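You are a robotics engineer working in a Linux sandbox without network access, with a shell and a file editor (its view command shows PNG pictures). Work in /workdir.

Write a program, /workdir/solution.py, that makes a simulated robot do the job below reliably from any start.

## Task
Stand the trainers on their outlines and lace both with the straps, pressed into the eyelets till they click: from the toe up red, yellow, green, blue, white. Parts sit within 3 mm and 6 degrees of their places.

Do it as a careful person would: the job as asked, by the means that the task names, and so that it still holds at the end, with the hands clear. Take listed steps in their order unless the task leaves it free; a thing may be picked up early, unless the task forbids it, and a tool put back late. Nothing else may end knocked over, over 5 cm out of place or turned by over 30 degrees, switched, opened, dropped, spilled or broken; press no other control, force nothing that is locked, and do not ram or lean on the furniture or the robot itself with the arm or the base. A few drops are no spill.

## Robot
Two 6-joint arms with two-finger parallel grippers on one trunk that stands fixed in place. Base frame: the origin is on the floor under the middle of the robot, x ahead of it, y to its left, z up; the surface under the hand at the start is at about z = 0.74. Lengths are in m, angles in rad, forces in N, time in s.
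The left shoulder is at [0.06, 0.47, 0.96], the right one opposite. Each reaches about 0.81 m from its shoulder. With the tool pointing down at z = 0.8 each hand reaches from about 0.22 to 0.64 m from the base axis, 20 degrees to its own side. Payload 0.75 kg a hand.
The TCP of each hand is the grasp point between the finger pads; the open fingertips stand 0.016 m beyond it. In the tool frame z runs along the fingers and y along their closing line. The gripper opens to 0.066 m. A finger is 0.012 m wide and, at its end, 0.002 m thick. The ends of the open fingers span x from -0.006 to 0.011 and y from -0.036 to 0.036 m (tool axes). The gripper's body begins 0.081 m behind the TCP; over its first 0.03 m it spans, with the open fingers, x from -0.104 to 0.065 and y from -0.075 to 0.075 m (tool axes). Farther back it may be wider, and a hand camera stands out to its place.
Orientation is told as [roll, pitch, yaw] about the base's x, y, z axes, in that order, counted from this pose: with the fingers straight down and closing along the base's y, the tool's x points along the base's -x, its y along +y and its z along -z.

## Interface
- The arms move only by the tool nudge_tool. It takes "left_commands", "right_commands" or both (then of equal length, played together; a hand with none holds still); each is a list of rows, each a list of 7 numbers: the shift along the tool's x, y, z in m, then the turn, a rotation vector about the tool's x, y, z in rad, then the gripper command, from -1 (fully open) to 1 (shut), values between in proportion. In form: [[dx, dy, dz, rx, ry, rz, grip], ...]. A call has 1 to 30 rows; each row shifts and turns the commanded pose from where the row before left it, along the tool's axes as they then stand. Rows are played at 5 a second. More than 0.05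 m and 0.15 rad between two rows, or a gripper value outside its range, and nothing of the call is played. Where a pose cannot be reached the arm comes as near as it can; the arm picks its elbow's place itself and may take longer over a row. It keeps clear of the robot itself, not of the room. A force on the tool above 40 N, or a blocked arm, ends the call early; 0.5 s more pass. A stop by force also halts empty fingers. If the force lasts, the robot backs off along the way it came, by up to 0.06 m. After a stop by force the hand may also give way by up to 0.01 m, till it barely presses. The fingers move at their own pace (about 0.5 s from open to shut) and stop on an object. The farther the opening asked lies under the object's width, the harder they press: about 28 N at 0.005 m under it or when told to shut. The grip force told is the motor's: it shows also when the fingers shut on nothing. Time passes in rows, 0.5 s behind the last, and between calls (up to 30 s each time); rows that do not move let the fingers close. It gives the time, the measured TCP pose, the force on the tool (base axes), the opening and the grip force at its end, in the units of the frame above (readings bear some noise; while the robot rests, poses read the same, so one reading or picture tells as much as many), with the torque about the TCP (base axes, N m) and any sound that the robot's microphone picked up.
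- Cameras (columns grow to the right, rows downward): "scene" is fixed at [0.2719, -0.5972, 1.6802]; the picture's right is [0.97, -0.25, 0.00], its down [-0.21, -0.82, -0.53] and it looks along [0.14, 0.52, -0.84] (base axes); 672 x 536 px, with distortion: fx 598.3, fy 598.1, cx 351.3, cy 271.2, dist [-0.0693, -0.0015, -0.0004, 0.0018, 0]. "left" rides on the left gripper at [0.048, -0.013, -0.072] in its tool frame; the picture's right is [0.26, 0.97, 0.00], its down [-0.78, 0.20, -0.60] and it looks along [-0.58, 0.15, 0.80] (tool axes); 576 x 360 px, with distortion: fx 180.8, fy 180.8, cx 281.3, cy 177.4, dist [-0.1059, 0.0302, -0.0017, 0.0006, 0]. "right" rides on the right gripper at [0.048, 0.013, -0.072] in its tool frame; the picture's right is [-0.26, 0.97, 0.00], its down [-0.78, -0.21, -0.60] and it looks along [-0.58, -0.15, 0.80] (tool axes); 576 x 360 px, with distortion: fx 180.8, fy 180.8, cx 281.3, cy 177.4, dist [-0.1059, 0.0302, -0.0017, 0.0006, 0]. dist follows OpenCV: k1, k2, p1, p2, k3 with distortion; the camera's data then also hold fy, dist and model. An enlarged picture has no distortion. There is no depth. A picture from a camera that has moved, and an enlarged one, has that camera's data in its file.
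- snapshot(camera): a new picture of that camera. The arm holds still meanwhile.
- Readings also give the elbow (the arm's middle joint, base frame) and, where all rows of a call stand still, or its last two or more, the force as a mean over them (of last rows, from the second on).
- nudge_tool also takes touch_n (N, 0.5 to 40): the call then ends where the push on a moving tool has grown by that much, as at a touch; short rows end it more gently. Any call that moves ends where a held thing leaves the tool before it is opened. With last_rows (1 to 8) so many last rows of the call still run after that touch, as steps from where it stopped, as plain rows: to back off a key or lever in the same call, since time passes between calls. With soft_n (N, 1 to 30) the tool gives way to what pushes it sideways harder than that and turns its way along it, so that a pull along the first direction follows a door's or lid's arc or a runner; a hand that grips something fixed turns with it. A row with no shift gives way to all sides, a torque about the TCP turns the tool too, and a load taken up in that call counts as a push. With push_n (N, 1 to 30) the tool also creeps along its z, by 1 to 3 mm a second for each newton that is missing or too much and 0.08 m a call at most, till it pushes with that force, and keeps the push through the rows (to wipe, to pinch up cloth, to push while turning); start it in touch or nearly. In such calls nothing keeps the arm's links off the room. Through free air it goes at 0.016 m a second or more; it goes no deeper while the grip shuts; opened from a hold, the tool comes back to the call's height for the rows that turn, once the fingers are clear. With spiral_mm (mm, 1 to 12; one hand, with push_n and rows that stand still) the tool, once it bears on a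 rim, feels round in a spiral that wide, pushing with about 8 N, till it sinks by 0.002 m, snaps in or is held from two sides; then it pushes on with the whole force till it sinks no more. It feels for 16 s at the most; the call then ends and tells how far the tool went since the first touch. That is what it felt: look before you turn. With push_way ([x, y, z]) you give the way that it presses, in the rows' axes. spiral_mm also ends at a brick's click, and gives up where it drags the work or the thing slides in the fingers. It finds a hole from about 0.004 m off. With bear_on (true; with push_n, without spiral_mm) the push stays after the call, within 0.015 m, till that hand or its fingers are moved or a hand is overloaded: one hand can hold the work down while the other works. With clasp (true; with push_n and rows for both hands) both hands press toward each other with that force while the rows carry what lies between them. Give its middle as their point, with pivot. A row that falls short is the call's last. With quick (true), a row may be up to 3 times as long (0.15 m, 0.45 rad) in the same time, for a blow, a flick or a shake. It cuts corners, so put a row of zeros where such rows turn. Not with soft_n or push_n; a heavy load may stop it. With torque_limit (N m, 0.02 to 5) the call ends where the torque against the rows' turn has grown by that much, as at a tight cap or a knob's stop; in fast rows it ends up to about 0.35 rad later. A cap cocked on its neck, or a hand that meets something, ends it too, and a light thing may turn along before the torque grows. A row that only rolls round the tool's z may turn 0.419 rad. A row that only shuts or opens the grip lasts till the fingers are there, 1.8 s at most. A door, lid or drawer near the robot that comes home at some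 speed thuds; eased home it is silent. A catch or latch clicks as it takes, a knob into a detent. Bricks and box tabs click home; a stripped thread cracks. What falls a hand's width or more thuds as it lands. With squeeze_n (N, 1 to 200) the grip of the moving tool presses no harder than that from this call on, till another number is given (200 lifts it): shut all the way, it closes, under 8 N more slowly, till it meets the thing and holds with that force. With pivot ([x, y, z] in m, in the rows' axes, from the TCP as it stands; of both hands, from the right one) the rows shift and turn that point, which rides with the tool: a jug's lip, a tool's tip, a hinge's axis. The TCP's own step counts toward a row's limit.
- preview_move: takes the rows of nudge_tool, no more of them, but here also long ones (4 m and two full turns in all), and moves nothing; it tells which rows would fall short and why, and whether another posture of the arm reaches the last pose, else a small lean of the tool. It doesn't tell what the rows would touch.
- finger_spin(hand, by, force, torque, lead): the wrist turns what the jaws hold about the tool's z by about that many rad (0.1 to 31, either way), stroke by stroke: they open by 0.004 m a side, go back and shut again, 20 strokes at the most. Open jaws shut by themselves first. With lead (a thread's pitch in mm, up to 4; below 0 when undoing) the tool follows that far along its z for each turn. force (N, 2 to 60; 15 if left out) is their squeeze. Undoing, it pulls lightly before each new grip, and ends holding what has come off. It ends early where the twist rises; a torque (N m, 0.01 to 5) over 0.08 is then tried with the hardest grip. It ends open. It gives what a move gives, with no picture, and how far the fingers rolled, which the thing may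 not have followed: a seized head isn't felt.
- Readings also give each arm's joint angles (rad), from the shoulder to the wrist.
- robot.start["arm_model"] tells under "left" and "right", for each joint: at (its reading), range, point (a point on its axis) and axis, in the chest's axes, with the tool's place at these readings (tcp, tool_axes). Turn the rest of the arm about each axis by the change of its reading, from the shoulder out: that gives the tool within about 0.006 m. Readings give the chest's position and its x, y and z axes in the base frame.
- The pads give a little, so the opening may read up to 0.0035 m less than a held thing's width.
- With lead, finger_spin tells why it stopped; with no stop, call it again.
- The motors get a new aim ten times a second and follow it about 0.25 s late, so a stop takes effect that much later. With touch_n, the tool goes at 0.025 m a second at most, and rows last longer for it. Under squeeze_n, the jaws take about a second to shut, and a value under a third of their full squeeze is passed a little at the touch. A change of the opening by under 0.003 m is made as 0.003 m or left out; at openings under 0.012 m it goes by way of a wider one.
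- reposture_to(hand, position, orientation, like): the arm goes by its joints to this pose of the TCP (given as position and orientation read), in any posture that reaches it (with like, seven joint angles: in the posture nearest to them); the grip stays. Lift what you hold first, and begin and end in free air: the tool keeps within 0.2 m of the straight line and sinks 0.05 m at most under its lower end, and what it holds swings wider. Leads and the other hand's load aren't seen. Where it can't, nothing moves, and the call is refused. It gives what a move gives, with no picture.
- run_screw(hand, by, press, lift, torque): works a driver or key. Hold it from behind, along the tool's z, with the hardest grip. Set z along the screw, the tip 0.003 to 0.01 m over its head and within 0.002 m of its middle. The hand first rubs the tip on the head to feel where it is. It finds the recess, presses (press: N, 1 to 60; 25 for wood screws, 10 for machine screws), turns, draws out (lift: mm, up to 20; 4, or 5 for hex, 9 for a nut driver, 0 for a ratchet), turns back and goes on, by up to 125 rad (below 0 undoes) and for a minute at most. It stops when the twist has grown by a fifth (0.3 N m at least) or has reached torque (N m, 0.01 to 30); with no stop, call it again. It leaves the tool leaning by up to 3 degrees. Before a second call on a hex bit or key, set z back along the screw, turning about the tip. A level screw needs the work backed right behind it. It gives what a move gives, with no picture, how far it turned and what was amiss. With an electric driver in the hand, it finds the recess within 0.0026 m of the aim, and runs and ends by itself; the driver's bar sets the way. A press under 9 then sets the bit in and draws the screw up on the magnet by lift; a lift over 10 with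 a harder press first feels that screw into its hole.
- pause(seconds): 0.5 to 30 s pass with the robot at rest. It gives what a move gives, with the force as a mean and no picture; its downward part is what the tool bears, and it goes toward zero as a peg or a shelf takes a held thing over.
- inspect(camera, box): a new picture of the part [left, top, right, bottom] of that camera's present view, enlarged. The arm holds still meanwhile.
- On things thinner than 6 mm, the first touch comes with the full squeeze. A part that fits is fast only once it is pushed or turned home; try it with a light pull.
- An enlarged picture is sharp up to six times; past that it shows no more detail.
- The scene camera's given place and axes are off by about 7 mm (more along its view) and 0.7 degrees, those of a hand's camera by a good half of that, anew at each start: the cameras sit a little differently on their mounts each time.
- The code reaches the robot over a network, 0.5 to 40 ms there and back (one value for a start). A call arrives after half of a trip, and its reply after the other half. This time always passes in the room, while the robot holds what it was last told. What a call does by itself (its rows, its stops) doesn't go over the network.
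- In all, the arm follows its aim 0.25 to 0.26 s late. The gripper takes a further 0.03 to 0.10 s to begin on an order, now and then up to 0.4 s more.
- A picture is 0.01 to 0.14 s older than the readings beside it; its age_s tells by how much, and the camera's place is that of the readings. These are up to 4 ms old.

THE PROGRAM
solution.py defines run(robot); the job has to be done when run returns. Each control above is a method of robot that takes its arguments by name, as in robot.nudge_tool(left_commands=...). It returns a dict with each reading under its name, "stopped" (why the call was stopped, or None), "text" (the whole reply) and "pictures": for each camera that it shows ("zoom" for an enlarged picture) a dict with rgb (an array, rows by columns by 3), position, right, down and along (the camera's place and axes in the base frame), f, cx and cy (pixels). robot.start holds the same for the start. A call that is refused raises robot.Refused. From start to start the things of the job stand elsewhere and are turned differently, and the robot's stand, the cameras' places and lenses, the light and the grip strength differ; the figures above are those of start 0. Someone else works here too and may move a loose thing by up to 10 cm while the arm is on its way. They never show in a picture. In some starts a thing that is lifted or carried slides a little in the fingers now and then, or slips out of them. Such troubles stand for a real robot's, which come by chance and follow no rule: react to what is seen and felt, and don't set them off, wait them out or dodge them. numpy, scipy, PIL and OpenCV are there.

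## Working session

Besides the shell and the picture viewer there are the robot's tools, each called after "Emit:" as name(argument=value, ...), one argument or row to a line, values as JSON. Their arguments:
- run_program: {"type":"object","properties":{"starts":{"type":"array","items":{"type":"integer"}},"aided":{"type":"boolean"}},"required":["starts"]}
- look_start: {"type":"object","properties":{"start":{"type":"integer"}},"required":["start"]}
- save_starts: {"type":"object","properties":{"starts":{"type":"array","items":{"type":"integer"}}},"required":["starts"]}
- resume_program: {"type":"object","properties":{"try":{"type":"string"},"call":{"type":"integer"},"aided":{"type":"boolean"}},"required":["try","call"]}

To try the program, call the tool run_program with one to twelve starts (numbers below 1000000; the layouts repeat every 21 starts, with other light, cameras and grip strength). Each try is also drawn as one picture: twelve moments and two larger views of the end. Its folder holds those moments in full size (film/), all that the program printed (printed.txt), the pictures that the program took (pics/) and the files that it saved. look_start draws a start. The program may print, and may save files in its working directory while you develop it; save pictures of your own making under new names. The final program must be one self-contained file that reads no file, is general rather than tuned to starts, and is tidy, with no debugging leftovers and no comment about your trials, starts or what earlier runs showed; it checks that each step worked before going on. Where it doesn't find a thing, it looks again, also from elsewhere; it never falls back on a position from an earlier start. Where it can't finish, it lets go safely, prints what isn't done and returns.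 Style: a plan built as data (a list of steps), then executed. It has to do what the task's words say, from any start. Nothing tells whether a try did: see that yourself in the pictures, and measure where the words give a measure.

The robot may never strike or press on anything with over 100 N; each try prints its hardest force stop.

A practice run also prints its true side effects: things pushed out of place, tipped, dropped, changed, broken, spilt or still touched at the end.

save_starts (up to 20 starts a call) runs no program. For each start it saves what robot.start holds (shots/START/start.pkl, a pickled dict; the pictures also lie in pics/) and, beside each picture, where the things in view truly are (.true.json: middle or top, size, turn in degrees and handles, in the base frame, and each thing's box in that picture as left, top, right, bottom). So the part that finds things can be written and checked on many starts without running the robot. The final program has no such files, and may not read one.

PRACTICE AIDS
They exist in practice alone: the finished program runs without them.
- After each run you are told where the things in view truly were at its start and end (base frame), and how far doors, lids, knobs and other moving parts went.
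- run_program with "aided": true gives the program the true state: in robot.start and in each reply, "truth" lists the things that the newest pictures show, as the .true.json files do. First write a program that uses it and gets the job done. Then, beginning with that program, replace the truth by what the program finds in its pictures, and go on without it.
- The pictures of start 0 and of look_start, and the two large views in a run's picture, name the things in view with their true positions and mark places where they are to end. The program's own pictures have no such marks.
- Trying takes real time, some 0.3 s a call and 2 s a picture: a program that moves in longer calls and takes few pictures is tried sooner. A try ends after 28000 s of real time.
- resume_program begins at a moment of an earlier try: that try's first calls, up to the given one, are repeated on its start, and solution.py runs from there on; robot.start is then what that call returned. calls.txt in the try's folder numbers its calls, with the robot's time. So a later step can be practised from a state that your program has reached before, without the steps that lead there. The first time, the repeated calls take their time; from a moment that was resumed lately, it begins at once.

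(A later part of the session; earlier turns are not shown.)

```bash
cd /workdir; for s in 1031 1034; do echo "== $s"; grep -av '^\s*$' runs/098_start$s/printed.txt > /tmp/x.txt; n=$(grep -an "CEN r" /tmp/x.txt | head -1 | cut -d: -f1); sed -n "$((n-16)),$((n+32))p" /tmp/x.txt | cut -c1-170; done
```

```text
== 1031
306s pinch True w14.9
307s ease 30 -> 29.9
307s check_hold True w14.9 sup 0.87/268 [ 0.   0.8 -1. ] [ 0.4  0.4 -0. ]
307s lift True w14.9
312s measure [ 1.1 13.7 15.9] [-0.9 -0.1 -0.2] shoe [ 1.2 -0.8 -2.5] [-0.   0.2 -0.3] hold True w14.9 sup 0.79/236 [ 0.1  0.8 -0.9] [-2.   0.5 -0.3]
314s measure [ 0.8  3.1 15.6] [1.  0.1 0.1] shoe [ 1.5 -0.8 -2.5] [ 0.1 -0.2 -0.2] hold True w14.9 sup 0.84/233 [ 0.1  0.7 -1. ] [-1.4  0.4  0.1]
315s measure [-1.9 -0.1 14.7] [ 0.1  0.7 -0.2] shoe [ 1.9 -0.8 -3.2] [ 0.2 -0.2 -0. ] hold True w14.9 sup 0.81/224 [ 0.1  0.8 -1. ] [-1.2  0.4  0. ]
316s measure [0.8 2.3 8. ] [ 0.2 -0.4  0.2] shoe [ 2.  -0.6 -2.5] [ 0.3 -0.3  0. ] hold True w14.9 sup 0.81/249 [-0.   0.9 -0.9] [-1.6  0.3 -0. ]
317s measure [0.5 0.5 8.3] [ 0.7 -0.  -0.2] shoe [ 2.2 -0.8 -2.7] [ 0.2 -0.3  0.1] hold True w14.9 sup 0.81/244 [-0.   0.9 -0.9] [-1.1  0.3 -0.1]
319s measure [-0.5 -1.3  2.4] [-0.3  0.4 -0.2] shoe [ 2.1 -1.  -2.5] [ 0.4 -0.2 -0. ] hold True w14.9 sup 0.79/240 [ 0.   0.9 -0.9] [-0.9  0.4 -0.2]
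320s note left snap  F [  6.9 -11.2  27.3]
321s press None [-0.7 -1.3  1.6] [0.2 0.5 0.1] F[-17.7  21.2  -0.1]
322s ease 8 -> 5.1
322s measure [ -0.6 -12.6   8.7] [-3.2  0.1  0.1] shoe [-8.2 -0.  -3.8] [ 1.1 -0.2 -0.2] hold True w14.9 sup 0.74/217 [ 0.2  0.1 -0.2] [-4.9 -0.7 -0.4]
322s withstands_pull False w14.9
322s way_home [8.6 1.9]
CEN r pull aside [0. 0.] est [-8.6 -1.9] seen true [ 2.  -3.3  8. ] y90.0 t1 [ 2.  -4.5  8. ] y90.0 t1
324s ease 8 -> 2.7
325s measure [ 6.7 -3.3 19.5] [-5.6  1.1  1.4] BLIND [-8.2 -0.  -3.8] [ 1.1 -0.2 -0.2] hold True w14.9 sup 0.75/167 [ 0.  -0.9 -0.1] [-10.    0.6  -0.1]
327s measure [ 3.4 -6.  15.4] [-3.6  0.8  0.6] BLIND [-8.2 -0.  -3.8] [ 1.1 -0.2 -0.2] hold True w14.9 sup 0.78/183 [ 0.  -1.8  0.1] [-13.1   0.8   0.1]
328s measure [ 3.4 -6.3 14.8] [-3.1  0.5  0.8] BLIND [-8.2 -0.  -3.8] [ 1.1 -0.2 -0.2] hold True w14.9 sup 0.77/182 [-0.1 -2.4  0.4] [-15.6   1.2   0.2]
330s measure [ 2.8 -6.1 15.6] [-3.3  0.5  0.6] BLIND [-8.2 -0.  -3.8] [ 1.1 -0.2 -0.2] hold True w14.9 sup 0.83/198 [-0.1 -3.   0.6] [-17.9   1.5   0.3]
330s thread False [ 2.8 -6.1 15.6] [-3.3  0.5  0.6] F[-15.7  23.9  -2.2]
334s note left  stopped in row 7 (left hand): the held thing left the tool; the commanded pose is now the  F [0.2 0.3 0.4]
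334s check_hold False w0.0 nofit [-0.1 -3.   0.6] [-17.9   1.5   0.3]
334s put_aside False [0.564 0.058 0.901] yaw69 up[-0.03 -0.28  0.96]
339s is_seated white False [-1.7  0.6 -4.3] [ 1.1 -1.5  1.1] sup 0.14/30
341s confirm True sup 0.72/111 [0.584 0.051 0.884] yaw73 up[ 0.9  -0.38 -0.21]
   grasp S-wid slant-180 lean38 flip1 askew10 trouble 0.02 kerb -117.0 jams 0
348s track False sup 0.13/20 [ -2.1   1.4 -49.4] [-0.5 -0.5  0. ]
348s pinch False w18.9
351s is_seated white False [-2.   0.1 -4.5] [ 3.1 -0.3 -0.1] sup 0.16/34
354s confirm True sup 0.88/131 [0.593 0.047 0.873] yaw90 up[ 0.03 -0.02  1.  ]
   grasp L-ends slant54 lean0 flip1 askew0 trouble 0.00 kerb -127.4 jams 0
361s track True sup 0.78/232 [  4.2  -0.2 -45.6] [-1.  1.  1.]
362s track True sup 0.77/227 [  3.7   1.7 -22.2] [-0.3  2.2  0.2]
363s track True sup 0.75/221 [  1.3   0.2 -12.2] [-0.1  1.2 -0.2]
366s pinch True w14.9
367s ease 10 -> 1.5
368s ease 30 -> 14.7
370s ease 30 -> 15.2
371s ease 30 -> 14.4
373s ease 30 -> 17.8
374s ease 30 -> 28.2
374s check_hold True w14.9 sup 0.70/212 [ 0.1  0.9 -0.6] [-1.8 -0.5  0.2]
374s lift True w14.9
376s measure [ 0.5 13.4 16.7] [ 0.3 -0.8  0.6] BLIND [-8.2 -0.  -3.8] [ 1.1 -0.2 -0.2] hold True w14.9 sup 0.69/204 [ 0.1  0.8 -0.6] [-2.2 -0.6  0.4]
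378s measure [-0.6  5.8 19.6] [ 0.9  0.3 -0. ] BLIND [-8.2 -0.  -3.8] [ 1.1 -0.2 -0.2] hold True w14.9 sup 0.68/180 [ 0.1  0.9 -0.6] [-1.4 -0.4  0.2]
380s measure [ -0.5 -13.6   7.2] [ 1.2  0.  -0.4] shoe [-21.1  -0.3   2.7] [ 0.5 -0.5  0.2] hold True w14.9 sup 0.68/185 [ 0.2  1.  -0.6] [-0.4 -0.3 -0.1]
== 1034
350s track True sup 0.85/252 [ -0.2   0.7 -13.4] [-0.2 -0.3  0.2]
353s pinch True w14.9
355s ease 30 -> 38.0
355s check_hold True w14.9 sup 0.83/244 [ 0.3 -0.3 -0.7] [ 0.   0.2 -1.2]
355s lift True w14.9
362s measure [-1.3 11.6 22.2] [-1.9  0.   0.6] shoe [ 0.8  1.2 -2. ] [-0.1 -0.3 -1.5] hold True w14.9 sup 0.71/190 [ 0.2 -0.6 -0.8] [-2.3  0.2 -0.9]
364s measure [ 1.5  3.5 18.4] [-2.   0.2 -0.2] shoe [ 1.   1.4 -2.1] [-0.  -0.4 -1.2] hold True w14.9 sup 0.68/175 [ 0.2 -1.2 -0.9] [-4.5  0.3 -1. ]
365s measure [-1.2  1.2 12.1] [ 0.3 -0.1 -0.4] shoe [ 1.   1.8 -2.5] [ 0.  -0.3 -1.1] hold True w14.9 sup 0.76/214 [ 0.2 -0.6 -0.7] [-4.1  0.4 -1.4]
366s measure [ 1.   0.8 10.6] [ 2.   0.2 -0.5] shoe [ 1.5  1.6 -2.3] [ 0.1 -0.5 -0.9] hold True w14.9 sup 0.80/228 [ 0.3 -0.1 -0.7] [-2.4  0.6 -1.8]
368s measure [-1.4  0.   3.8] [-0.6  0.1 -0.6] shoe [ 1.4  1.1 -2.4] [ 0.1 -0.5 -0.9] hold True w14.9 sup 0.73/214 [ 0.4  0.3 -0.6] [-2.7  0.8 -2.2]
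369s note left snap stopped in row 3 (left hand): the force on the tool passed its limit at 40 N (the readings F [-11.7  14.8  -0.7]
370s press None [ 0.2  0.8 -1.1] [-0.9  0.2 -0.3] F[ 11.4 -13.3  -3.4]
371s ease 8 -> 8.4
371s measure [ -0.6 -12.2   9.1] [-3.   0.8 -0.5] shoe [-10.5   1.5  -3.5] [ 0.3 -0.8 -0.9] hold True w15.0 sup 0.69/194 [ 0.2 -0.5  0.4] [-4.8  1.2 -2.2]
371s withstands_pull False w15.0
371s way_home [11.8 -1.1]
CEN r pull aside [0. 0.] est [-11.8   1.1] seen true [-2.  -0.3  8. ] y89.0 t0 [-2.  -1.5  8. ] y90.0 t0
373s ease 8 -> 5.1
374s measure [ 4.9 -3.2 26.3] [-2.   0.2  5.7] BLIND [-10.5   1.5  -3.5] [ 0.3 -0.8 -0.9] hold True w15.0 sup 0.55/115 [-0.3 -0.6  0.8] [-5.4  0.8  3. ]
376s measure [ 4.  -9.5 16.8] [-4.6  1.9  1.5] BLIND [-10.5   1.5  -3.5] [ 0.3 -0.8 -0.9] hold True w15.1 sup 0.70/154 [-0.2 -1.9  0.7] [-9.   1.5  3.4]
378s measure [-2.4 -5.1 26. ] [2.3 2.5 0.3] BLIND [-10.5   1.5  -3.5] [ 0.3 -0.8 -0.9] hold True w15.1 sup 0.55/120 [-0.7 -3.5  0.9] [-5.   3.2  3.9]
380s note left  stopped in row 5 (left hand): the held thing left the tool; the commanded pose is now the  F [-11.4  15.5  -1.2]
380s measure None
380s thread False [-8.7  8.5  7.1] [ 0.2 -0.2 -0.9] F[-11.4  15.5  -1.2]
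385s is_seated white False [ -0.9 -12.3   0.5] [-0.3  0.4  2.7] sup 0.93/193
387s confirm True sup 0.84/123 [0.579 0.041 0.871] yaw92 up[-0.02 -0.02  1.  ]
   grasp L-ends slant54 lean0 flip1 askew0 trouble 0.00 kerb -124.8 jams 0
394s track True sup 0.76/220 [ -7.3  -5.5 -51.8] [-0.4  0.3 -0.1]
396s track True sup 0.71/208 [ -1.2  -1.2 -25.7] [-1.   1.2  0.4]
396s track True sup 0.71/213 [ -1.8  -0.5 -13.6] [0.6 1.2 0.2]
398s track True sup 0.73/216 [  1.8  -4.2 -14. ] [-0.7  1.6 -0.2]
398s pinch False w25.6
400s is_seated white False [ -1.  -11.5   0.9] [-1.   1.   1.9] sup 0.94/182
402s confirm True sup 0.84/124 [0.579 0.041 0.871] yaw-88 up[-0.02 -0.02  1.  ]
   grasp L-ends slant54 lean0 flip-1 askew0 trouble 0.00 kerb -124.7 jams 0
412s track True sup 0.83/212 [  1.   -0.2 -46.5] [-1.1  0.4  0.4]
413s track True sup 0.91/201 [ -0.8  -1.2 -24.8] [1.1 0.4 0.3]
414s track True sup 0.93/149 [  0.    1.  -13.1] [0.5 0.6 0.3]
417s pinch True w14.9
418s ease 10 -> 6.0
419s ease 30 -> 25.0
419s check_hold True w15.0 sup 0.77/86 [ 0.1 -1.3 -0.4] [-0.4 -0.7 -0. ]
419s lift True w15.0
420s measure [ 0.4 11.7 27.6] [0.5 0.9 0.9] BLIND [-10.5   1.5  -3.5] [ 0.3 -0.8 -0.9] hold True w14.9 sup 0.75/84 [ 0.  -1.4 -0.3] [ 0.2 -0.6  0.3]
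422s measure [-1.7  3.7 16.2] [3.9 0.3 1.4] BLIND [-10.5   1.5  -3.5] [ 0.3 -0.8 -0.9] hold True w15.0 sup 0.80/86 [ 0.1 -0.7 -0.5] [ 4.  -0.7  1.5]
423s measure [-1.8  0.4 11.6] [4.8 0.7 2. ] BLIND [-10.5   1.5  -3.5] [ 0.3 -0.8 -0.9] hold True w15.0 sup 0.85/88 [ 0.1  0.2 -0.6] [ 8.7 -0.5  3.7]
424s measure [ 1.2 -0.1 10.4] [4.8 2.  2.6] BLIND [-10.5   1.5  -3.5] [ 0.3 -0.8 -0.9] hold True w15.1 sup 0.80/77 [-0.2  0.9 -0.9] [13.4  1.1  6.3]
426s note left  stopped in row 2 (left hand): the held thing left the tool; the commanded pose is now the  F [-2.4  2.6  0.6]
426s measure None
```

```bash
cd /workdir; sed -n '/^class Arm/,$p' src/5*_*.py | head -420; ls src
```

```text
10_geometry.py
20_shapes.py
30_vision.py
40_arm.py
50_calibration.py
60_spotting.py
70_trainer.py
75_grasps.py
80_strap.py
90_main.py
```

```bash
cd /workdir; cat src/40_arm.py
```

```text
# -------------------------------------------------------------------- arms

MOVING_JOINTS = [0, 1, 3, 4, 5, 6]
AT_REST = np.diag([-1.0, 1, -1])
SCATTER = np.array([1.0, 1.8, 3.0, 3.5, 3.0, 3.5]) * 1e-3
STIFFNESS = np.array([150.0, 205, 205, 45, 50, 10])
ROOM = np.array([0.2, 0.1, 0.55, 0.3, 0.25, 0.25])
ROW_SHIFT, ROW_TURN, MOST_ROWS = 0.048, 0.145, 30


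class Arm:
    """One arm: its kinematics, its calibration and what it was last told.

    Poses are true poses of the tip.  The joints' readings are off by constant
    angles, which are learned from pictures; they also trail their aim by a
    sag plus friction, which is learned from every free move.
    """

    def __init__(self, robot, name):
        self.robot, self.name = robot, name
        self.side = 1 if name == "left" else -1
        start = robot.start
        model = start["arm_model"][name]
        points = np.array(model["point"]) + start["chest position"]
        self.shoulder = points[1]
        ends = [points[1], points[3], points[5], np.add(model["tcp"], start["chest position"])]
        self.links = np.linalg.norm(np.diff(ends, axis=0), axis=1)
        upper = points[3] - points[1]
        self.crank = np.arctan2(np.hypot(*upper[:2]), upper[2]) - model["at"][1]
        self.limits = np.array(model["range"])[MOVING_JOINTS].T + [[0.004], [-0.004]]
        self.limits[0, 2] = self.crank + 0.1
        self.limits[0, 4] = 0.1
        self.offsets, self.calibrated, self.clicks, self.pops = np.zeros(6), False, 0, 0
        self.parked = self.tip_at(np.array([-1.85 * self.side, -0.6, 2.35, 0, 0.95, 0]))
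        self.note(start)
        self.aim = self.joints.copy()
        self.grip = -1.0
        self.lens = start["pictures"][name]
        self.mount = inverse(self.tip) @ camera_pose(self.lens)
        self.lag = np.array([[0, -8, 0, 0, 0, 0], [3, 17, 9, 6, 5, 5]]).T * 1e-3
        self.lag_doubt = np.array([np.diag([s, s / 2]) ** 2 for s in self.lag[:, 1]])

    def tool(self, q):
        turn = rot(Z * q[0])
        forearm = turn @ rot(Y * (q[1] + q[2]))
        hand = forearm @ rot(Z * q[3]) @ rot(Y * q[4]) @ rot(Z * q[5])
        ways = np.c_[turn @ rot(Y * (q[1] + self.crank))[:, 2], forearm[:, 2], hand[:, 2]]
        return pose(hand, self.shoulder + ways @ self.links)

    def solve(self, tool, least_bend=0.0):
        """Joint angles for a pose of the tool; the arm stretches toward what is too far."""
        upper, fore, hand = self.links
        wrist = tool[:3, 3] - hand * tool[:3, 2] - self.shoulder
        bend = np.arccos(np.clip((wrist @ wrist - upper ** 2 - fore ** 2) / (2 * upper * fore), -1, np.cos(least_bend)))
        lean = (np.arctan2(np.hypot(*wrist[:2]), wrist[2])
                - np.arctan2(fore * np.sin(bend), upper + fore * np.cos(bend)))
        waist = np.arctan2(wrist[1], wrist[0])
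        r = (rot(Z * waist) @ rot(Y * (lean + bend))).T @ tool[:3, :3]
        return np.array([waist, lean - self.crank, bend + self.crank, np.arctan2(r[1, 2], r[0, 2]),
                         np.arccos(np.clip(r[2, 2], -1, 1)), np.arctan2(r[2, 1], -r[2, 0])])

    def tip_at(self, joints):
        return self.tool(joints + self.offsets) @ TIP

    @property
    def tip(self):
        return self.tip_at(self.joints)

    def joints_for(self, tip):
        return self.solve(tip @ inverse(TIP)) - self.offsets

    def strain(self, tip):
        """How near a pose brings the joints to the ends of their ranges; infinite if beyond."""
        q = self.joints_for(tip)
        room = np.minimum(q - self.limits[0], self.limits[1] - q) / ROOM
        return (np.maximum(1 - room, 0) ** 2).sum() if room.min() > 0 else np.inf

    def reaches(self, tip):
        return self.strain(tip) < np.inf

    def note(self, reply):
        turn = Rotation.from_euler("xyz", reply[self.name + "_orientation"]).as_matrix()
        self.joints = self.solve(pose(turn @ AT_REST, reply[self.name + "_position"]))
        self.opening = reply[self.name + "_gripper_width"]
        self.force = np.array(reply[self.name + "_contact_force"])
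        heard = str(reply.get("heard"))
        self.pops += heard.count("pop")
        self.clicks += heard.count("snap") - heard.count("pop")
        self.reply = reply

    def set_opening(self, opening):
        """Choose the opening that the next rows ask for."""
        self.grip = float(np.clip(1 - 2 * opening / FULL_OPENING, -1, 1))

    def rows_to(self, aims):
        """Rows that lead the commanded pose through these joint angles."""
        rows, last = [], self.aim
        for aim in aims:
            six = between(self.tool(last), self.tool(aim))
            parts = max(np.linalg.norm(six[:3]) / ROW_SHIFT, np.linalg.norm(six[3:]) / ROW_TURN)
            if parts > 1:
                self.aim, before = last, self.aim
                rows += self.rows_to(np.linspace(last, aim, int(parts) + 2)[1:])
                self.aim = before
            else:
                rows.append([*map(float, six), self.grip])
            last = aim
        return rows

    def play(self, aims, **options):
        """Send the arm through these aims and return the last reply."""
        rows = self.rows_to(aims)
        for first in range(0, len(rows), MOST_ROWS):
            reply = self.robot.nudge_tool(
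                **{self.name + "_commands": rows[first:first + MOST_ROWS]}, **options)
            self.note(reply)
            if self.has_lost_aim():
                self.regain_aim()
                return dict(reply, stopped="a pose was out of reach")
            if reply["stopped"]:
                self.aim = self.joints
                return reply
        self.aim = np.array(aims[-1])
        return reply

    def has_lost_aim(self):
        """Whether a row has fallen short, or the elbow has gone through the straight position."""
        return "out of reach" in self.reply["text"] or self.reply[self.name + "_joint angles"][3] < self.crank - 0.02

    def regain_aim(self):
        """Name the commanded pose anew: just above the hand, with the elbow bent."""
        self.aim = self.joints
        aim = self.solve(shift(Z * 0.02) @ self.tool(self.joints), 0.5)
        above = self.tool(aim)
        try:
            self.note(self.robot.reposture_to(
                hand=self.name, position=above[:3, 3].tolist(), like=np.insert(aim, 2, 0).tolist(),
                orientation=Rotation.from_matrix(above[:3, :3] @ AT_REST).as_euler("xyz").tolist()))
        except self.robot.Refused:
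            return
        self.aim = aim

    def follow(self, path, rest=0, learn=True, **options):
        """Move the joints along a path, leading each by as much as it trails."""
        start, last, aims = self.joints, self.joints, []
        for q in path:
            way = np.where(abs(q - last) * len(path) > [4e-4, 4e-4, 6e-4, 3e-3, 1e-3, 3e-3],
                           np.sign(q - last), 0)
            aims.append(np.clip(q + self.lag[:, 0] + way * self.lag[:, 1], *self.limits))
            pace, last = abs(q - last), q
        reply = self.play(aims + aims[-1:] * rest, **options)
        if learn and not reply["stopped"]:
            self.learn_lag(way, pace * 0.5 ** rest, self.joints - start, path[-1] - start)
        return reply

    def learn_lag(self, way, pace, moved, wanted):
        travel = np.linalg.norm(moved)
        for j in range(6):
            size = self.lag[j, 1]
            self.lag_doubt[j] += np.diag([0.12 + min(travel, 1) * 0.6, 0.06 + min(travel, 1) * 0.2]) ** 2 * size ** 2
            if way[j]:
                trail = self.aim[j] - self.joints[j]
                if abs(wanted[j]) > 1e-3 and moved[j] / wanted[j] < 0.25:
                    trail += way[j] * 0.12 * size
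                h = np.array([1, way[j]])
                gain = self.lag_doubt[j] @ h / (h @ self.lag_doubt[j] @ h + (SCATTER[j] + 0.1 * pace[j]) ** 2)
                self.lag[j] += gain * (trail - h @ self.lag[j])
                self.lag_doubt[j] -= np.outer(gain, h @ self.lag_doubt[j])
                self.lag[j, 1] = np.clip(self.lag[j, 1], 1.5e-3, 0.03)

    def line(self, target, stride=0.03, start=None):
        """Joint angles along the straight way to a pose."""
        start = self.tip if start is None else start
        six = between(start, target)
        count = int(max(np.linalg.norm(six[:3]) / stride, np.linalg.norm(six[3:]) / 0.13)) + 1
        return [self.joints_for(start @ step(six * k / count)) for k in range(1, count + 1)]

    def swing(self, target, start=None):
        """Joint angles along the way to a pose on which all joints turn evenly."""
        first = self.joints if start is None else self.joints_for(start)
        last = self.joints_for(target)
        marks = [self.tool(q) for q in np.linspace(first, last, 9)]
        count = max(max(gap(a, b) / 0.042, angle(a, b) / 0.135) for a, b in zip(marks, marks[1:]))
        return list(np.linspace(first, last, int(8 * count) + 2)[1:])

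    def move(self, *targets, stride=0.03, rest=1, **options):
        """Go straight through these poses."""
        path, start = [], self.tip
        for target in targets:
            if not self.reaches(target):
                raise Failed(f"the {self.name} arm cannot reach there")
            path += self.line(target, stride, start)
            start = target
        return self.follow(path, rest, **options)

    def raised(self, tip):
        """The pose straight above this one at which the hand clears all that stands."""
        lowest = min(carry(tip, HAND)[:, 2].min(), tip[2, 3])
        return shift(Z * max(CLEAR - lowest, 0)) @ tip

    def way_to(self, target):
        """Joint angles along the way up, across and down to a pose; in between, the elbow stays bent."""
        up, over = self.raised(self.tip), self.raised(target)
        path = self.line(up, 0.04) if gap(up, self.tip) > 0.005 else []
        path += path[-1:] + [self.joints_for(self.raised(self.tip_at(q))) for q in self.swing(over, up)]
        if gap(over, target) > 0.005:
            path += path[-1:] + self.line(target, 0.035, over)
        path = np.clip(path, *self.limits)
        for k, q in enumerate(path):
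            least = min(self.crank + 0.35, self.joints[2] + 0.06 * (k + 1), path[-1, 2] + 0.06 * (len(path) - k - 1))
            if q[2] < least:
                q[:] = self.solve(self.tool(q), least - self.crank)
        return list(np.clip(path, *self.limits))

    def is_free(self, target, *further):
        """Whether the way to a pose, and on through further ones, keeps clear of the robot itself."""
        way = self.way_to(target)
        tools = [self.tool(q) for q in (self.aim, *way[::-max(len(way) // 8, 1)][::-1],
                                        *map(self.joints_for, further))]
        rows = [[*map(float, between(a, b)), self.grip] for a, b in zip(tools, tools[1:])]
        return "fall short" not in self.robot.preview_move(**{self.name + "_commands": rows})["text"]

    def travel(self, target):
        """Go up, across and down to a pose; near full stretch, friction alone may stop a move."""
        if not self.reaches(target):
            raise Failed(f"the {self.name} arm cannot reach there")
        for stride in (0.03, 0.008, 0.008, 0.008, 0.008):
            start = self.tip
            away = (target - start)[:3, 3]
            near = angle(start, target) < 0.3 and (np.linalg.norm(away) < 0.06 or np.hypot(*away[:2]) < 0.015)
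            stopped = self.follow(self.line(target, stride) if near else self.way_to(target), rest=1)["stopped"]
            if not stopped or "held thing" in stopped:
                return
            if gap(start, self.tip) < 2 * MM:
                break
        raise Failed("a move was stopped: " + stopped)

    def ease(self, way, stride):
        """Move by a shift while in touch with something; how far the tip has come along it."""
        start = self.tip
        self.follow(self.line(shift(way) @ start, stride), rest=1, learn=False)
        return unit(way) @ (self.tip - start)[:3, 3]

    def rest(self):
        """Stay where the hand is, without pressing on anything."""
        self.play([self.joints + self.lag[:, 0]])

    def release(self):
        """Open the fingers a little and draw them back."""
        self.rest()
        self.work_fingers(max(self.opening, 0.012) + 0.009)
        self.ease(-0.025 * self.tip[:3, 2], 0.008)

    def holds(self):
        return self.grip == 1 and self.opening > MM

    def let_go(self):
        """Lower whatever the fingers hold till it rests, and release it."""
        if self.grip == 1:
            for _ in range(25 if self.holds() else 0):
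                if self.ease(-0.012 * Z, 0.006) < 0.004:
                    break
            self.release()

    def leads_for(self, force, joints):
        """By how much the aims must lead the joints for the tip to push with a force."""
        here = self.tip_at(joints)[:3, 3]
        levers = np.array([self.tip_at(joints + d)[:3, 3] - here for d in np.eye(6) * 1e-4]) / 1e-4
        return levers @ force / STIFFNESS

    def shove(self, way):
        """Push harder and harder, short of the arm's stop, till what the tip bears on gives a little."""
        aim, start, force = self.aim, self.tip, 8.0
        for _ in range(10):
            if self.play([aim + self.leads_for(way * force, self.joints)] * 2)["stopped"]:
                force *= 0.8
            else:
                self.note(self.robot.pause(seconds=0.5 + force / 8))
                force = min(force + np.clip(0.6 * (35 - np.linalg.norm(self.force)), -6, 7), 36)
            if gap(self.tip, start) > 0.006:
                break
        self.rest()

    def work_fingers(self, opening):
        """Open or shut without moving; the jolt of a finger's first touch may halt them."""
        self.set_opening(opening)
        for _ in range(3):
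            if not self.play([self.aim])["stopped"]:
                return

    def view(self, point, tilt, azimuth, distance, roll=0.0, lead=17 * DEG):
        """Bring the camera to see a point along a slanted way, by lead clear of the tool's axis."""
        for more in np.arange(0, 50, 5) * DEG:
            way = downward(tilt + more, azimuth)
            turn = frame(way, heading(azimuth + 90 * DEG + roll), point)[:3, :3] @ rot(Y * lead)
            view = pose(turn, point - way * distance - turn @ self.mount[:3, 3])
            view = shift(way * gap(view, self.raised(view)) / way[2]) @ view
            if self.strain(view) < 0.3 and self.is_free(view):
                self.travel(view)
                return True
        return False

    def look(self, points, margin=0.01):
        """An enlarged picture of these points from the hand's camera."""
        data = enlarge(self.robot, self.name, self.lens, self.tip @ self.mount, points, margin)
        picture = Picture(data, self.tip @ self.mount, self.joints)
        picture.hide(finger_solid(self.opening, 0.045), self.tip)
        return picture


def enlarge(robot, camera, lens, where, points, margin):
    """The camera's data and enlarged picture for a box round these points."""
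    local = carry(inverse(where), np.reshape(points, (-1, 3)))
    local = np.vstack([local + margin * d for d in (X, -X, Y, -Y)])
    local[:, 2] = np.maximum(local[:, 2], np.linalg.norm(local[:, :2], axis=1) / 2)
    matrix = np.array([[lens["f"], 0, lens["cx"]], [0, lens.get("fy", lens["f"]), lens["cy"]], [0, 0, 1]])
    uv = cv2.projectPoints(local, np.zeros(3), np.zeros(3), matrix,
                           np.asarray(lens.get("dist", np.zeros(5)), float))[0].reshape(-1, 2)
    size = np.array(lens["rgb"].shape[1::-1])
    low, high = np.clip(uv.min(0), 0, size), np.clip(uv.max(0), 0, size)
    half = size / 2 * np.clip(((high - low) / size).max(), 1 / 6, 1)
    middle = np.clip((low + high) / 2, half, size - half)
    box = [int(round(v)) for v in (*(middle - half), *(middle + half))]
    return robot.inspect(camera=camera, box=box)["pictures"]["zoom"]


def survey(robot):
    """The workspace as the scene camera shows it, pieced together from enlarged pictures."""
    lens = robot.start["pictures"]["scene"]
    where, tile = camera_pose(lens), np.array(lens["rgb"].shape[1::-1])
    f = np.linalg.norm(where[:3, 3] - WORKSPACE.mean(0)) / (0.7 * MM)
    local = carry(inverse(where), lattice(*WORKSPACE, 0.02))
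    uv = local[:, :2] / local[:, 2:] * f
    low, size = uv.min(0), np.ptp(uv, axis=0).astype(int)
    rgb, hidden = np.zeros((*size[::-1], 3), np.uint8), np.ones(size[::-1], np.uint8)
    part = size / np.ceil(size / (0.97 * tile))
    for corner in np.unique(np.minimum((uv - low) // part, np.round(size / part) - 1), axis=0):
        edges = (low + part * (corner + lattice([-0.05] * 2, [1.05] * 2, 2))) / f
        data = enlarge(robot, "scene", lens, where, carry(where, np.c_[edges, np.ones(4)]), 0)
        zoom = f / data["f"]
        warp = np.c_[np.eye(2) * zoom, -low - zoom * np.array([data["cx"], data["cy"]])]
        covered = cv2.warpAffine(np.full(tile[::-1], 255, np.uint8), warp, size) == 255
        rgb[covered], hidden[covered] = cv2.warpAffine(data["rgb"], warp, size)[covered], 0
    picture = Picture(dict(rgb=rgb, f=f, cx=-low[0], cy=-low[1]), where)
    picture.hidden = hidden
    return picture


def together(*moves):
    """Lead both arms through their paths at once; each move is (arm, path)."""
    plans = {arm: [q + arm.lag[:, 0] for q in path] for arm, path in moves}
    rows = {arm: arm.rows_to(aims) for arm, aims in plans.items()}
    count = max(map(len, rows.values())) + 2
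    for arm in rows:
        rows[arm] += [[0.0] * 6 + [arm.grip]] * (count - len(rows[arm]))
    for first in range(0, count, MOST_ROWS):
        reply = arm.robot.nudge_tool(**{arm.name + "_commands": rows[arm][first:first + MOST_ROWS]
                                        for arm in rows})
        for arm in rows:
            arm.note(reply)
            reply = dict(reply, heard=None)
            arm.aim = arm.joints if reply["stopped"] else plans[arm][-1]
        if any(arm.has_lost_aim() for arm in rows):
            for arm in rows:
                arm.regain_aim()
            return
        if reply["stopped"]:
            return
```

```bash
cd /workdir; cat src/70_trainer.py src/90_main.py
```

```text
# ---------------------------------------------------------------- trainers

class Trainer:
    """One trainer, its outline, and the arm on its side, in whose eyes both are known."""

    def __init__(self, cell, arm):
        self.cell, self.arm = cell, arm
        self.name = "right trainer" if arm.side > 0 else "left trainer"
        self.eyelets, self.outline = Eyelets(arm.side > 0), Outline(arm.side > 0)
        self.middle = self.eyelets.points.mean(0)
        self.pose = self.place = self.place_in_scene = self.outline_fits = self.grasp = None
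        self.seats = {colour: flat(*pair.mean(0) + Z * SEAT_HEIGHT, 90 * DEG)
                      for colour, pair in zip(COLOURS, self.eyelets.pairs)}
        self.laced = []

    def outline_on(self, board):
        return board @ shift(Y * self.arm.side * OUTLINES_APART / 2)

    def fit_outline(self, guess):
        """The outline as the hand's camera sees it, if it is about where the guess has it."""
        picture = self.arm.look(carry(guess, self.outline.points), 0.025)
        for reach in (0.03, 0.008):
            fit = Fit(picture, self.outline, "paint", guess, spread(20, 4), reach, 0.05)
            guess = fit.pose
        return fit if fit.support > 0.75 and fit.count > 80 else None

    def find_outline(self):
        """Measure the outline from several sides, which also calibrates the arm."""
        guess = in_scene = self.outline_on(self.cell.board)
        fits, inward = [], -self.arm.side * DEG
        for reach in (0.012, 0.004):
            in_scene = Fit(self.cell.scene, self.outline, "paint", in_scene,
                           spread([8, 8, 0.1], [0.1, 0.1, 3]), reach, 0.05).pose
        for tilt, azimuth, distance, roll in ((25, 40, 0.25, 70), (35, 35, 0.27, 0), (30, 10, 0.33, -40),
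                                              (45, 0, 0.3, 0), (40, 20, 0.33, 30), (50, 10, 0.27, -20)):
            if not self.arm.view(guess[:3, 3], tilt * DEG, azimuth * inward, distance, roll * inward, 24 * DEG):
                continue
            fit = self.fit_outline(guess)
            if not fit and not fits:
                board = spot_board(self.arm.look(guess[:3, 3], 0.2))
                fit = None if board is None else self.fit_outline(self.outline_on(board))
            if fit:
                fits.append(fit)
                guess = learn_offsets(self.arm, fits, [])
            if len(fits) == 4:
                break
        if len(fits) < 2:
            raise Failed(f"the outline of the {self.name} was not seen")
        self.place, self.place_in_scene, self.outline_fits = guess, in_scene, fits

    def fit(self, picture, guess, doubt):
        """Fit the eyelets that the straps laced so far leave in view."""
        picture = copy(picture)
        for colour in self.laced:
            picture.hide(STRAPS[colour], guess @ self.seats[colour])
        return fit_eyelets(picture, self.eyelets, guess, doubt)

    def track(self, guess, doubt=spread(5, 3)):
        """The trainer's pose by its eyelets, if it is still about where it was."""
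        fit = self.fit(self.arm.look(carry(guess, self.eyelets.points), 0.016), guess, doubt)
        return fit if fit.support > 0.7 - 0.03 * len(self.laced) and fit.count > 100 - 16 * len(self.laced) else None

    def find(self):
        """Find the trainer afresh: where it last was, else by the scene camera, else by looking round."""
        def beside(x, y):
            return shift(Z * (TABLE - BOARD)) @ self.place @ shift([x, self.arm.side * y, 0])

        def hints():
            yield self.pose
            for afresh in (False, True):
                seen = spot_eyelets(self.cell.survey(afresh), self.eyelets,
                                    carry(self.to_scene @ beside(0, 0.14), self.middle), 0.19)
                yield None if seen is None else inverse(self.to_scene) @ seen
            for x, y in ((0, 0.14), (-0.12, 0.14), (0, 0), (0, 0.26), (-0.12, 0.26)):
                yield beside(x, y)

        def guesses(near):
            if self.laced:
                yield self.pose
            for radius in (0.075, 0.15):
                yield find_eyelets(self.arm.look(near, radius), self.eyelets, near, radius + 0.04)

        for hint in hints():
            if hint is None:
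                continue
            near = carry(hint, self.middle)
            if not self.arm.view(near, 35 * DEG, np.clip(yaw_of(hint), -40 * DEG, 40 * DEG), 0.19):
                continue
            for guess in guesses(near):
                is_own = guess is not None and self.arm.side * between(self.place, guess)[1] > -0.06
                fit = self.track(guess, spread(10, 8)) if is_own else None
                if fit:
                    self.pose = fit.pose
                    return fit
        raise Failed(f"the {self.name} was not found")

    @property
    def to_scene(self):
        """What turns a pose as this arm knows it into one as the scene camera sees it."""
        return self.place_in_scene @ inverse(self.place)

    def is_home(self):
        """Whether it stands flat between its pegs, which leave it about 2 mm of play."""
        off = between(self.place, self.pose)
        return (np.hypot(*off[:2]) < 8 * MM and abs(off[2]) < 6 * MM
                and np.hypot(*off[3:5]) < (1.7 + 0.3 * len(self.laced)) * DEG and abs(off[5]) < 3 * DEG)

    def view(self):
        """Bring the camera over the straps; False if it cannot get there."""
        self.arm.set_opening(FULL_OPENING)
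        return self.arm.view(carry(self.pose, self.middle), 25 * DEG, 0, 0.15)

    def way_home(self):
        """The shift that would set it in the very middle of its outline."""
        return (carry(self.place, self.middle) - carry(self.pose, self.middle)) * [1, 1, 0]

    def take(self):
        """Pinch the nearer eyelet flap over the trainer's middle; False if it had moved."""
        arm = self.arm
        grasps = [frame(downward(tilt * DEG, 0), Y, [0.014, arm.side * 0.0297, 0.096]) for tilt in (30, 20, 10, 40)]
        self.grasp = min(grasps, key=lambda grasp: sum(
            arm.strain(shift(Z * height) @ where @ grasp) for where in (self.pose, self.place) for height in (0, 0.06)))
        arm.set_opening(0.027)
        for back, go in ((0.04, arm.travel), (0.026, arm.move), (0.016, arm.move)):
            go(self.pose @ self.grasp @ shift(-Z * back))
            fit = self.track(self.pose)
            if not fit:
                return False
            self.pose = fit.pose
            if back < 0.03 and np.hypot(*between(self.pose @ self.grasp, arm.tip)[:2]) < 2 * MM:
                break
        arm.move(self.pose @ self.grasp @ shift(Z * MM), stride=0.004, learn=False)
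        arm.work_fingers(0)
        fit = self.track(self.pose)
        if not fit or not 0.0145 < arm.opening < 0.024:
            return False
        self.pose = fit.pose
        off = between(self.pose @ self.grasp, arm.tip)
        return abs(off[0]) < 6 * MM and off[2] > -4 * MM

    def carry_to(self, where, stride=0.012, **options):
        """Move the held trainer to a pose and see how it sits then; False if it has slipped."""
        arm = self.arm
        held = inverse(arm.tip) @ self.pose
        arm.move(where @ inverse(held), stride=stride, **options)
        fit = self.track(arm.tip @ held, spread(5, 5)) if arm.opening > 0.012 else None
        if fit:
            self.pose = fit.pose
        return fit is not None

    def set_down(self):
        """Lift the held trainer over the pegs and lower it between them; False if it slipped."""
        over = 0.052
        level = flat(*self.pose[:2, 3], BOARD + over, yaw_of(self.pose))
        if not (self.carry_to(shift(Z * 0.02) @ self.pose, 0.006) and self.carry_to(level)
                and self.carry_to(shift(Z * over) @ self.place, 0.02)):
            return False
        for x, y in ((-0.5, 0), (-0.5, 3), (-0.5, -3), (-3.5, 0), (2.5, 0)):
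            aim = self.place @ shift([x * MM, y * MM, 0])
            for height in (0.044, 0.038, 0.033, 0.028):
                if not self.carry_to(shift(Z * height) @ aim, 0.004):
                    return False
                off = between(aim, self.pose)
                if np.hypot(*off[:2]) < 1.3 * MM and abs(off[5]) < 0.4 * DEG:
                    break
            if not self.carry_to(shift(-Z * 0.006) @ aim, 0.005, learn=False):
                return False
            if between(self.place, self.pose)[2] < 6 * MM:
                return True
            if not self.carry_to(shift(Z * over) @ self.place, 0.008):
                return False
        return False

    def let_go(self):
        arm = self.arm
        arm.rest()
        arm.work_fingers(0.027)
        arm.ease(-0.035 * arm.tip[:3, 2], 0.012)

    def measure(self):
        """Find the outline and the trainer, and calibrate the arm by both."""
        self.find_outline()
        fit = self.find()
        self.place = learn_offsets(self.arm, self.outline_fits, [fit])
        self.pose = self.arm.tip @ self.arm.mount @ inverse(fit.picture.pose) @ fit.pose

    def stand(self):
        """Stand the trainer on its outline."""
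        for _ in range(4):
            self.arm.set_opening(FULL_OPENING)
            self.find()
            if self.is_home():
                return
            lag = self.arm.lag.copy()
            if self.take():
                self.set_down()
            self.arm.lag = lag
            self.let_go()
        raise Failed(f"the {self.name} is not on its outline")


# ----------------------------------------------------------------- the job

class Cell:
    """The robot and what it knows of the table; its public methods are the steps of the plan."""

    def __init__(self, robot):
        self.robot = robot
        self.arms = {name: Arm(robot, name) for name in SIDES}
        self.trainers = {"left": Trainer(self, self.arms["right"]),
                         "right": Trainer(self, self.arms["left"])}
        self.straps = {(side, colour): Strap(self.trainers[side], colour) for side in SIDES for colour in COLOURS}
        self.scene = self.board = self.ground = None

    def park(self, but=None):
        """Draw the arms back from the table."""
        for _ in range(5):
            moves = [(arm, arm.way_to(arm.parked)) for arm in self.arms.values()
                     if arm is not but and gap(arm.tip, arm.parked) > 0.05]
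            if not moves:
                return
            together(*moves)
        raise Failed("an arm could not be drawn back")

    def survey(self, afresh=True):
        """Look the table over with the scene camera."""
        if afresh or self.scene is None:
            self.park()
            scene = survey(self.robot)
            if self.board is None:
                self.board = spot_board(scene)
            if self.board is None:
                raise Failed("the board was not seen")
            self.scene, self.ground = scene, Ground(scene, self.board)
        return self.scene

    def calibrate(self):
        """Learn where the hands' cameras sit."""
        for y in (0.3, 0.15, 0.36, 0.22):
            unknown = [arm for arm in self.arms.values() if not arm.calibrated]
            for arm in unknown:
                arm.set_opening(FULL_OPENING)
            if unknown:
                together(*[(arm, arm.way_to(frame(-Z, Y, [0.25, arm.side * y, 0.95]))) for arm in unknown])
            for arm in unknown:
                arm.calibrated = find_fingers(arm)
        if not all(arm.calibrated for arm in self.arms.values()):
            raise Failed("the fingertips were not seen")

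    def trainer(self, side):
        """A trainer, with the other arm out of the way."""
        self.park(but=self.trainers[side].arm)
        return self.trainers[side]

    def measure(self, side):
        self.trainer(side).measure()

    def stand(self, side):
        self.trainer(side).stand()

    @property
    def pops(self):
        return sum(arm.pops for arm in self.arms.values())

    def has_popped(self):
        """Whether, by the sounds heard, fewer straps are fast than have been laced."""
        return sum(trainer.arm.clicks - len(trainer.laced) for trainer in self.trainers.values()) < 0

    def missing(self, side):
        """The colours that were laced into a trainer but are not seen there."""
        trainer = self.trainer(side)
        if trainer.laced and not trainer.view():
            raise Failed(f"the {trainer.name} cannot be viewed")
        return [colour for colour in COLOURS if colour in trainer.laced and not self.straps[side, colour].is_seated()]

    def mend(self, side):
        """Lace again what is seen to have come out of a trainer; after a pop that leaves no sign, press each strap."""
        trainer, missing, pops = self.trainers[side], self.missing(side), self.pops
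        for colour in missing + [colour for colour in trainer.laced[::-1] if colour not in missing]:
            if self.pops == pops and (colour in missing or self.has_popped()):
                trainer.laced.remove(colour)
                self.straps[side, colour].lace()

    def recover(self, side):
        """Mend the trainers, this one first, till that is done without a further pop."""
        for _ in range(8):
            pops = self.pops
            for suspect in sorted(SIDES, key=lambda other: other != side):
                if self.pops == pops and self.has_popped():
                    self.mend(suspect)
            if self.pops == pops:
                for trainer in self.trainers.values():
                    trainer.arm.clicks = len(trainer.laced)
                return
        raise Failed("straps keep popping out")

    def lace(self, side, colour):
        """Lace a trainer up to this colour, from the toe; what pops out meanwhile comes first."""
        for _ in range(8):
            self.recover(side)
            due = [each for each in COLOURS[:COLOURS.index(colour) + 1] if each not in self.trainer(side).laced]
            if not due:
                return
            self.straps[side, due[0]].lace()
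        raise Failed("straps keep popping out")

    def inspect(self, side):
        """See that a trainer is on its outline with all its straps in."""
        trainer = self.trainers[side]
        self.lace(side, COLOURS[-1])
        if self.missing(side):
            self.mend(side)
            raise Failed(f"not all straps are seen in the eyelets of the {trainer.name}")
        if not trainer.is_home():
            raise Failed(f"the {trainer.name} has left its outline")


SIDES = ("left", "right")
PLAN = [
    ("calibrate",),
    ("survey",),
    *[(action, side) for side in SIDES for action in ("measure", "stand")],
    ("survey",),
    *[("lace", side, colour) for colour in COLOURS for side in SIDES],
    *[("inspect", side) for side in SIDES],
]
ATTEMPTS = 3


def carry_out(cell, action, *arguments):
    """Do one step of the plan, letting go after each failure; None if it has worked, else what went wrong."""
    for _ in range(ATTEMPTS):
        problem = attempt(getattr(cell, action), *arguments)
        if problem is None:
            break
        for arm in cell.arms.values():
            attempt(arm.let_go)
    return problem


def run(robot):
    cell, given_up = Cell(robot), set()
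    for task in PLAN:
        concerned = set(task[1:2] or SIDES)
        problem = "an earlier step failed" if concerned <= given_up else carry_out(cell, *task)
        if problem:
            given_up |= concerned
            print("Not done:", " ".join(task), "-", problem)
    problem = carry_out(cell, "park")
    if problem:
        print("Not done: park -", problem)
    elif not given_up:
        print("Both trainers stand on their outlines and are laced.")
```

```bash
cd /workdir; cat > tmp/wp.py <<'E'
import glob,re,sys
tot=0; neg=0
for f in sorted(glob.glob('runs/0[6-9]*/printed.txt')):
    L=[l.rstrip() for l in open(f,errors='ignore') if l.strip()]
    clicks=0; prev=None; last=None
    for i,l in enumerate(L):
        if 'note' in l and 'snap' in l: clicks+=1
        if 'note' in l and 'pop' in l: clicks-=1
        if re.search(r's (pinch|thread) ',l): clicks=0
        if 's measure' in l:
            m=re.search(r'(shoe|BLIND) \[([^\]]*)\]',l)
            if m: prev,last=last,(m.group(1),[float(x) for x in m.group(2).split()],l)
        if 'withstands_pull' in l:
            tot+=1
            if 'False' in l and clicks>0:
                neg+=1
                print(f.split('/')[1], last[2][:95], '| before', prev[1] if prev else None)
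print(tot,neg)
E
python3 tmp/wp.py | cut -c1-190 | tail -50
```

```text
062_start60 239s measure [0.2 0.6 3.3] [-1.5 -4.3  1.6] shoe [-2.9  0.3 -2.6] [ 0.  -0.  -0.4] hold True w1 | before [2.1, 0.7, -1.0]
098_start1031 322s measure [ -0.6 -12.6   8.7] [-3.2  0.1  0.1] shoe [-8.2 -0.  -3.8] [ 1.1 -0.2 -0.2] hold T | before [2.1, -1.0, -2.5]
098_start1034 371s measure [ -0.6 -12.2   9.1] [-3.   0.8 -0.5] shoe [-10.5   1.5  -3.5] [ 0.3 -0.8 -0.9] hol | before [1.4, 1.1, -2.4]
1003 3
```

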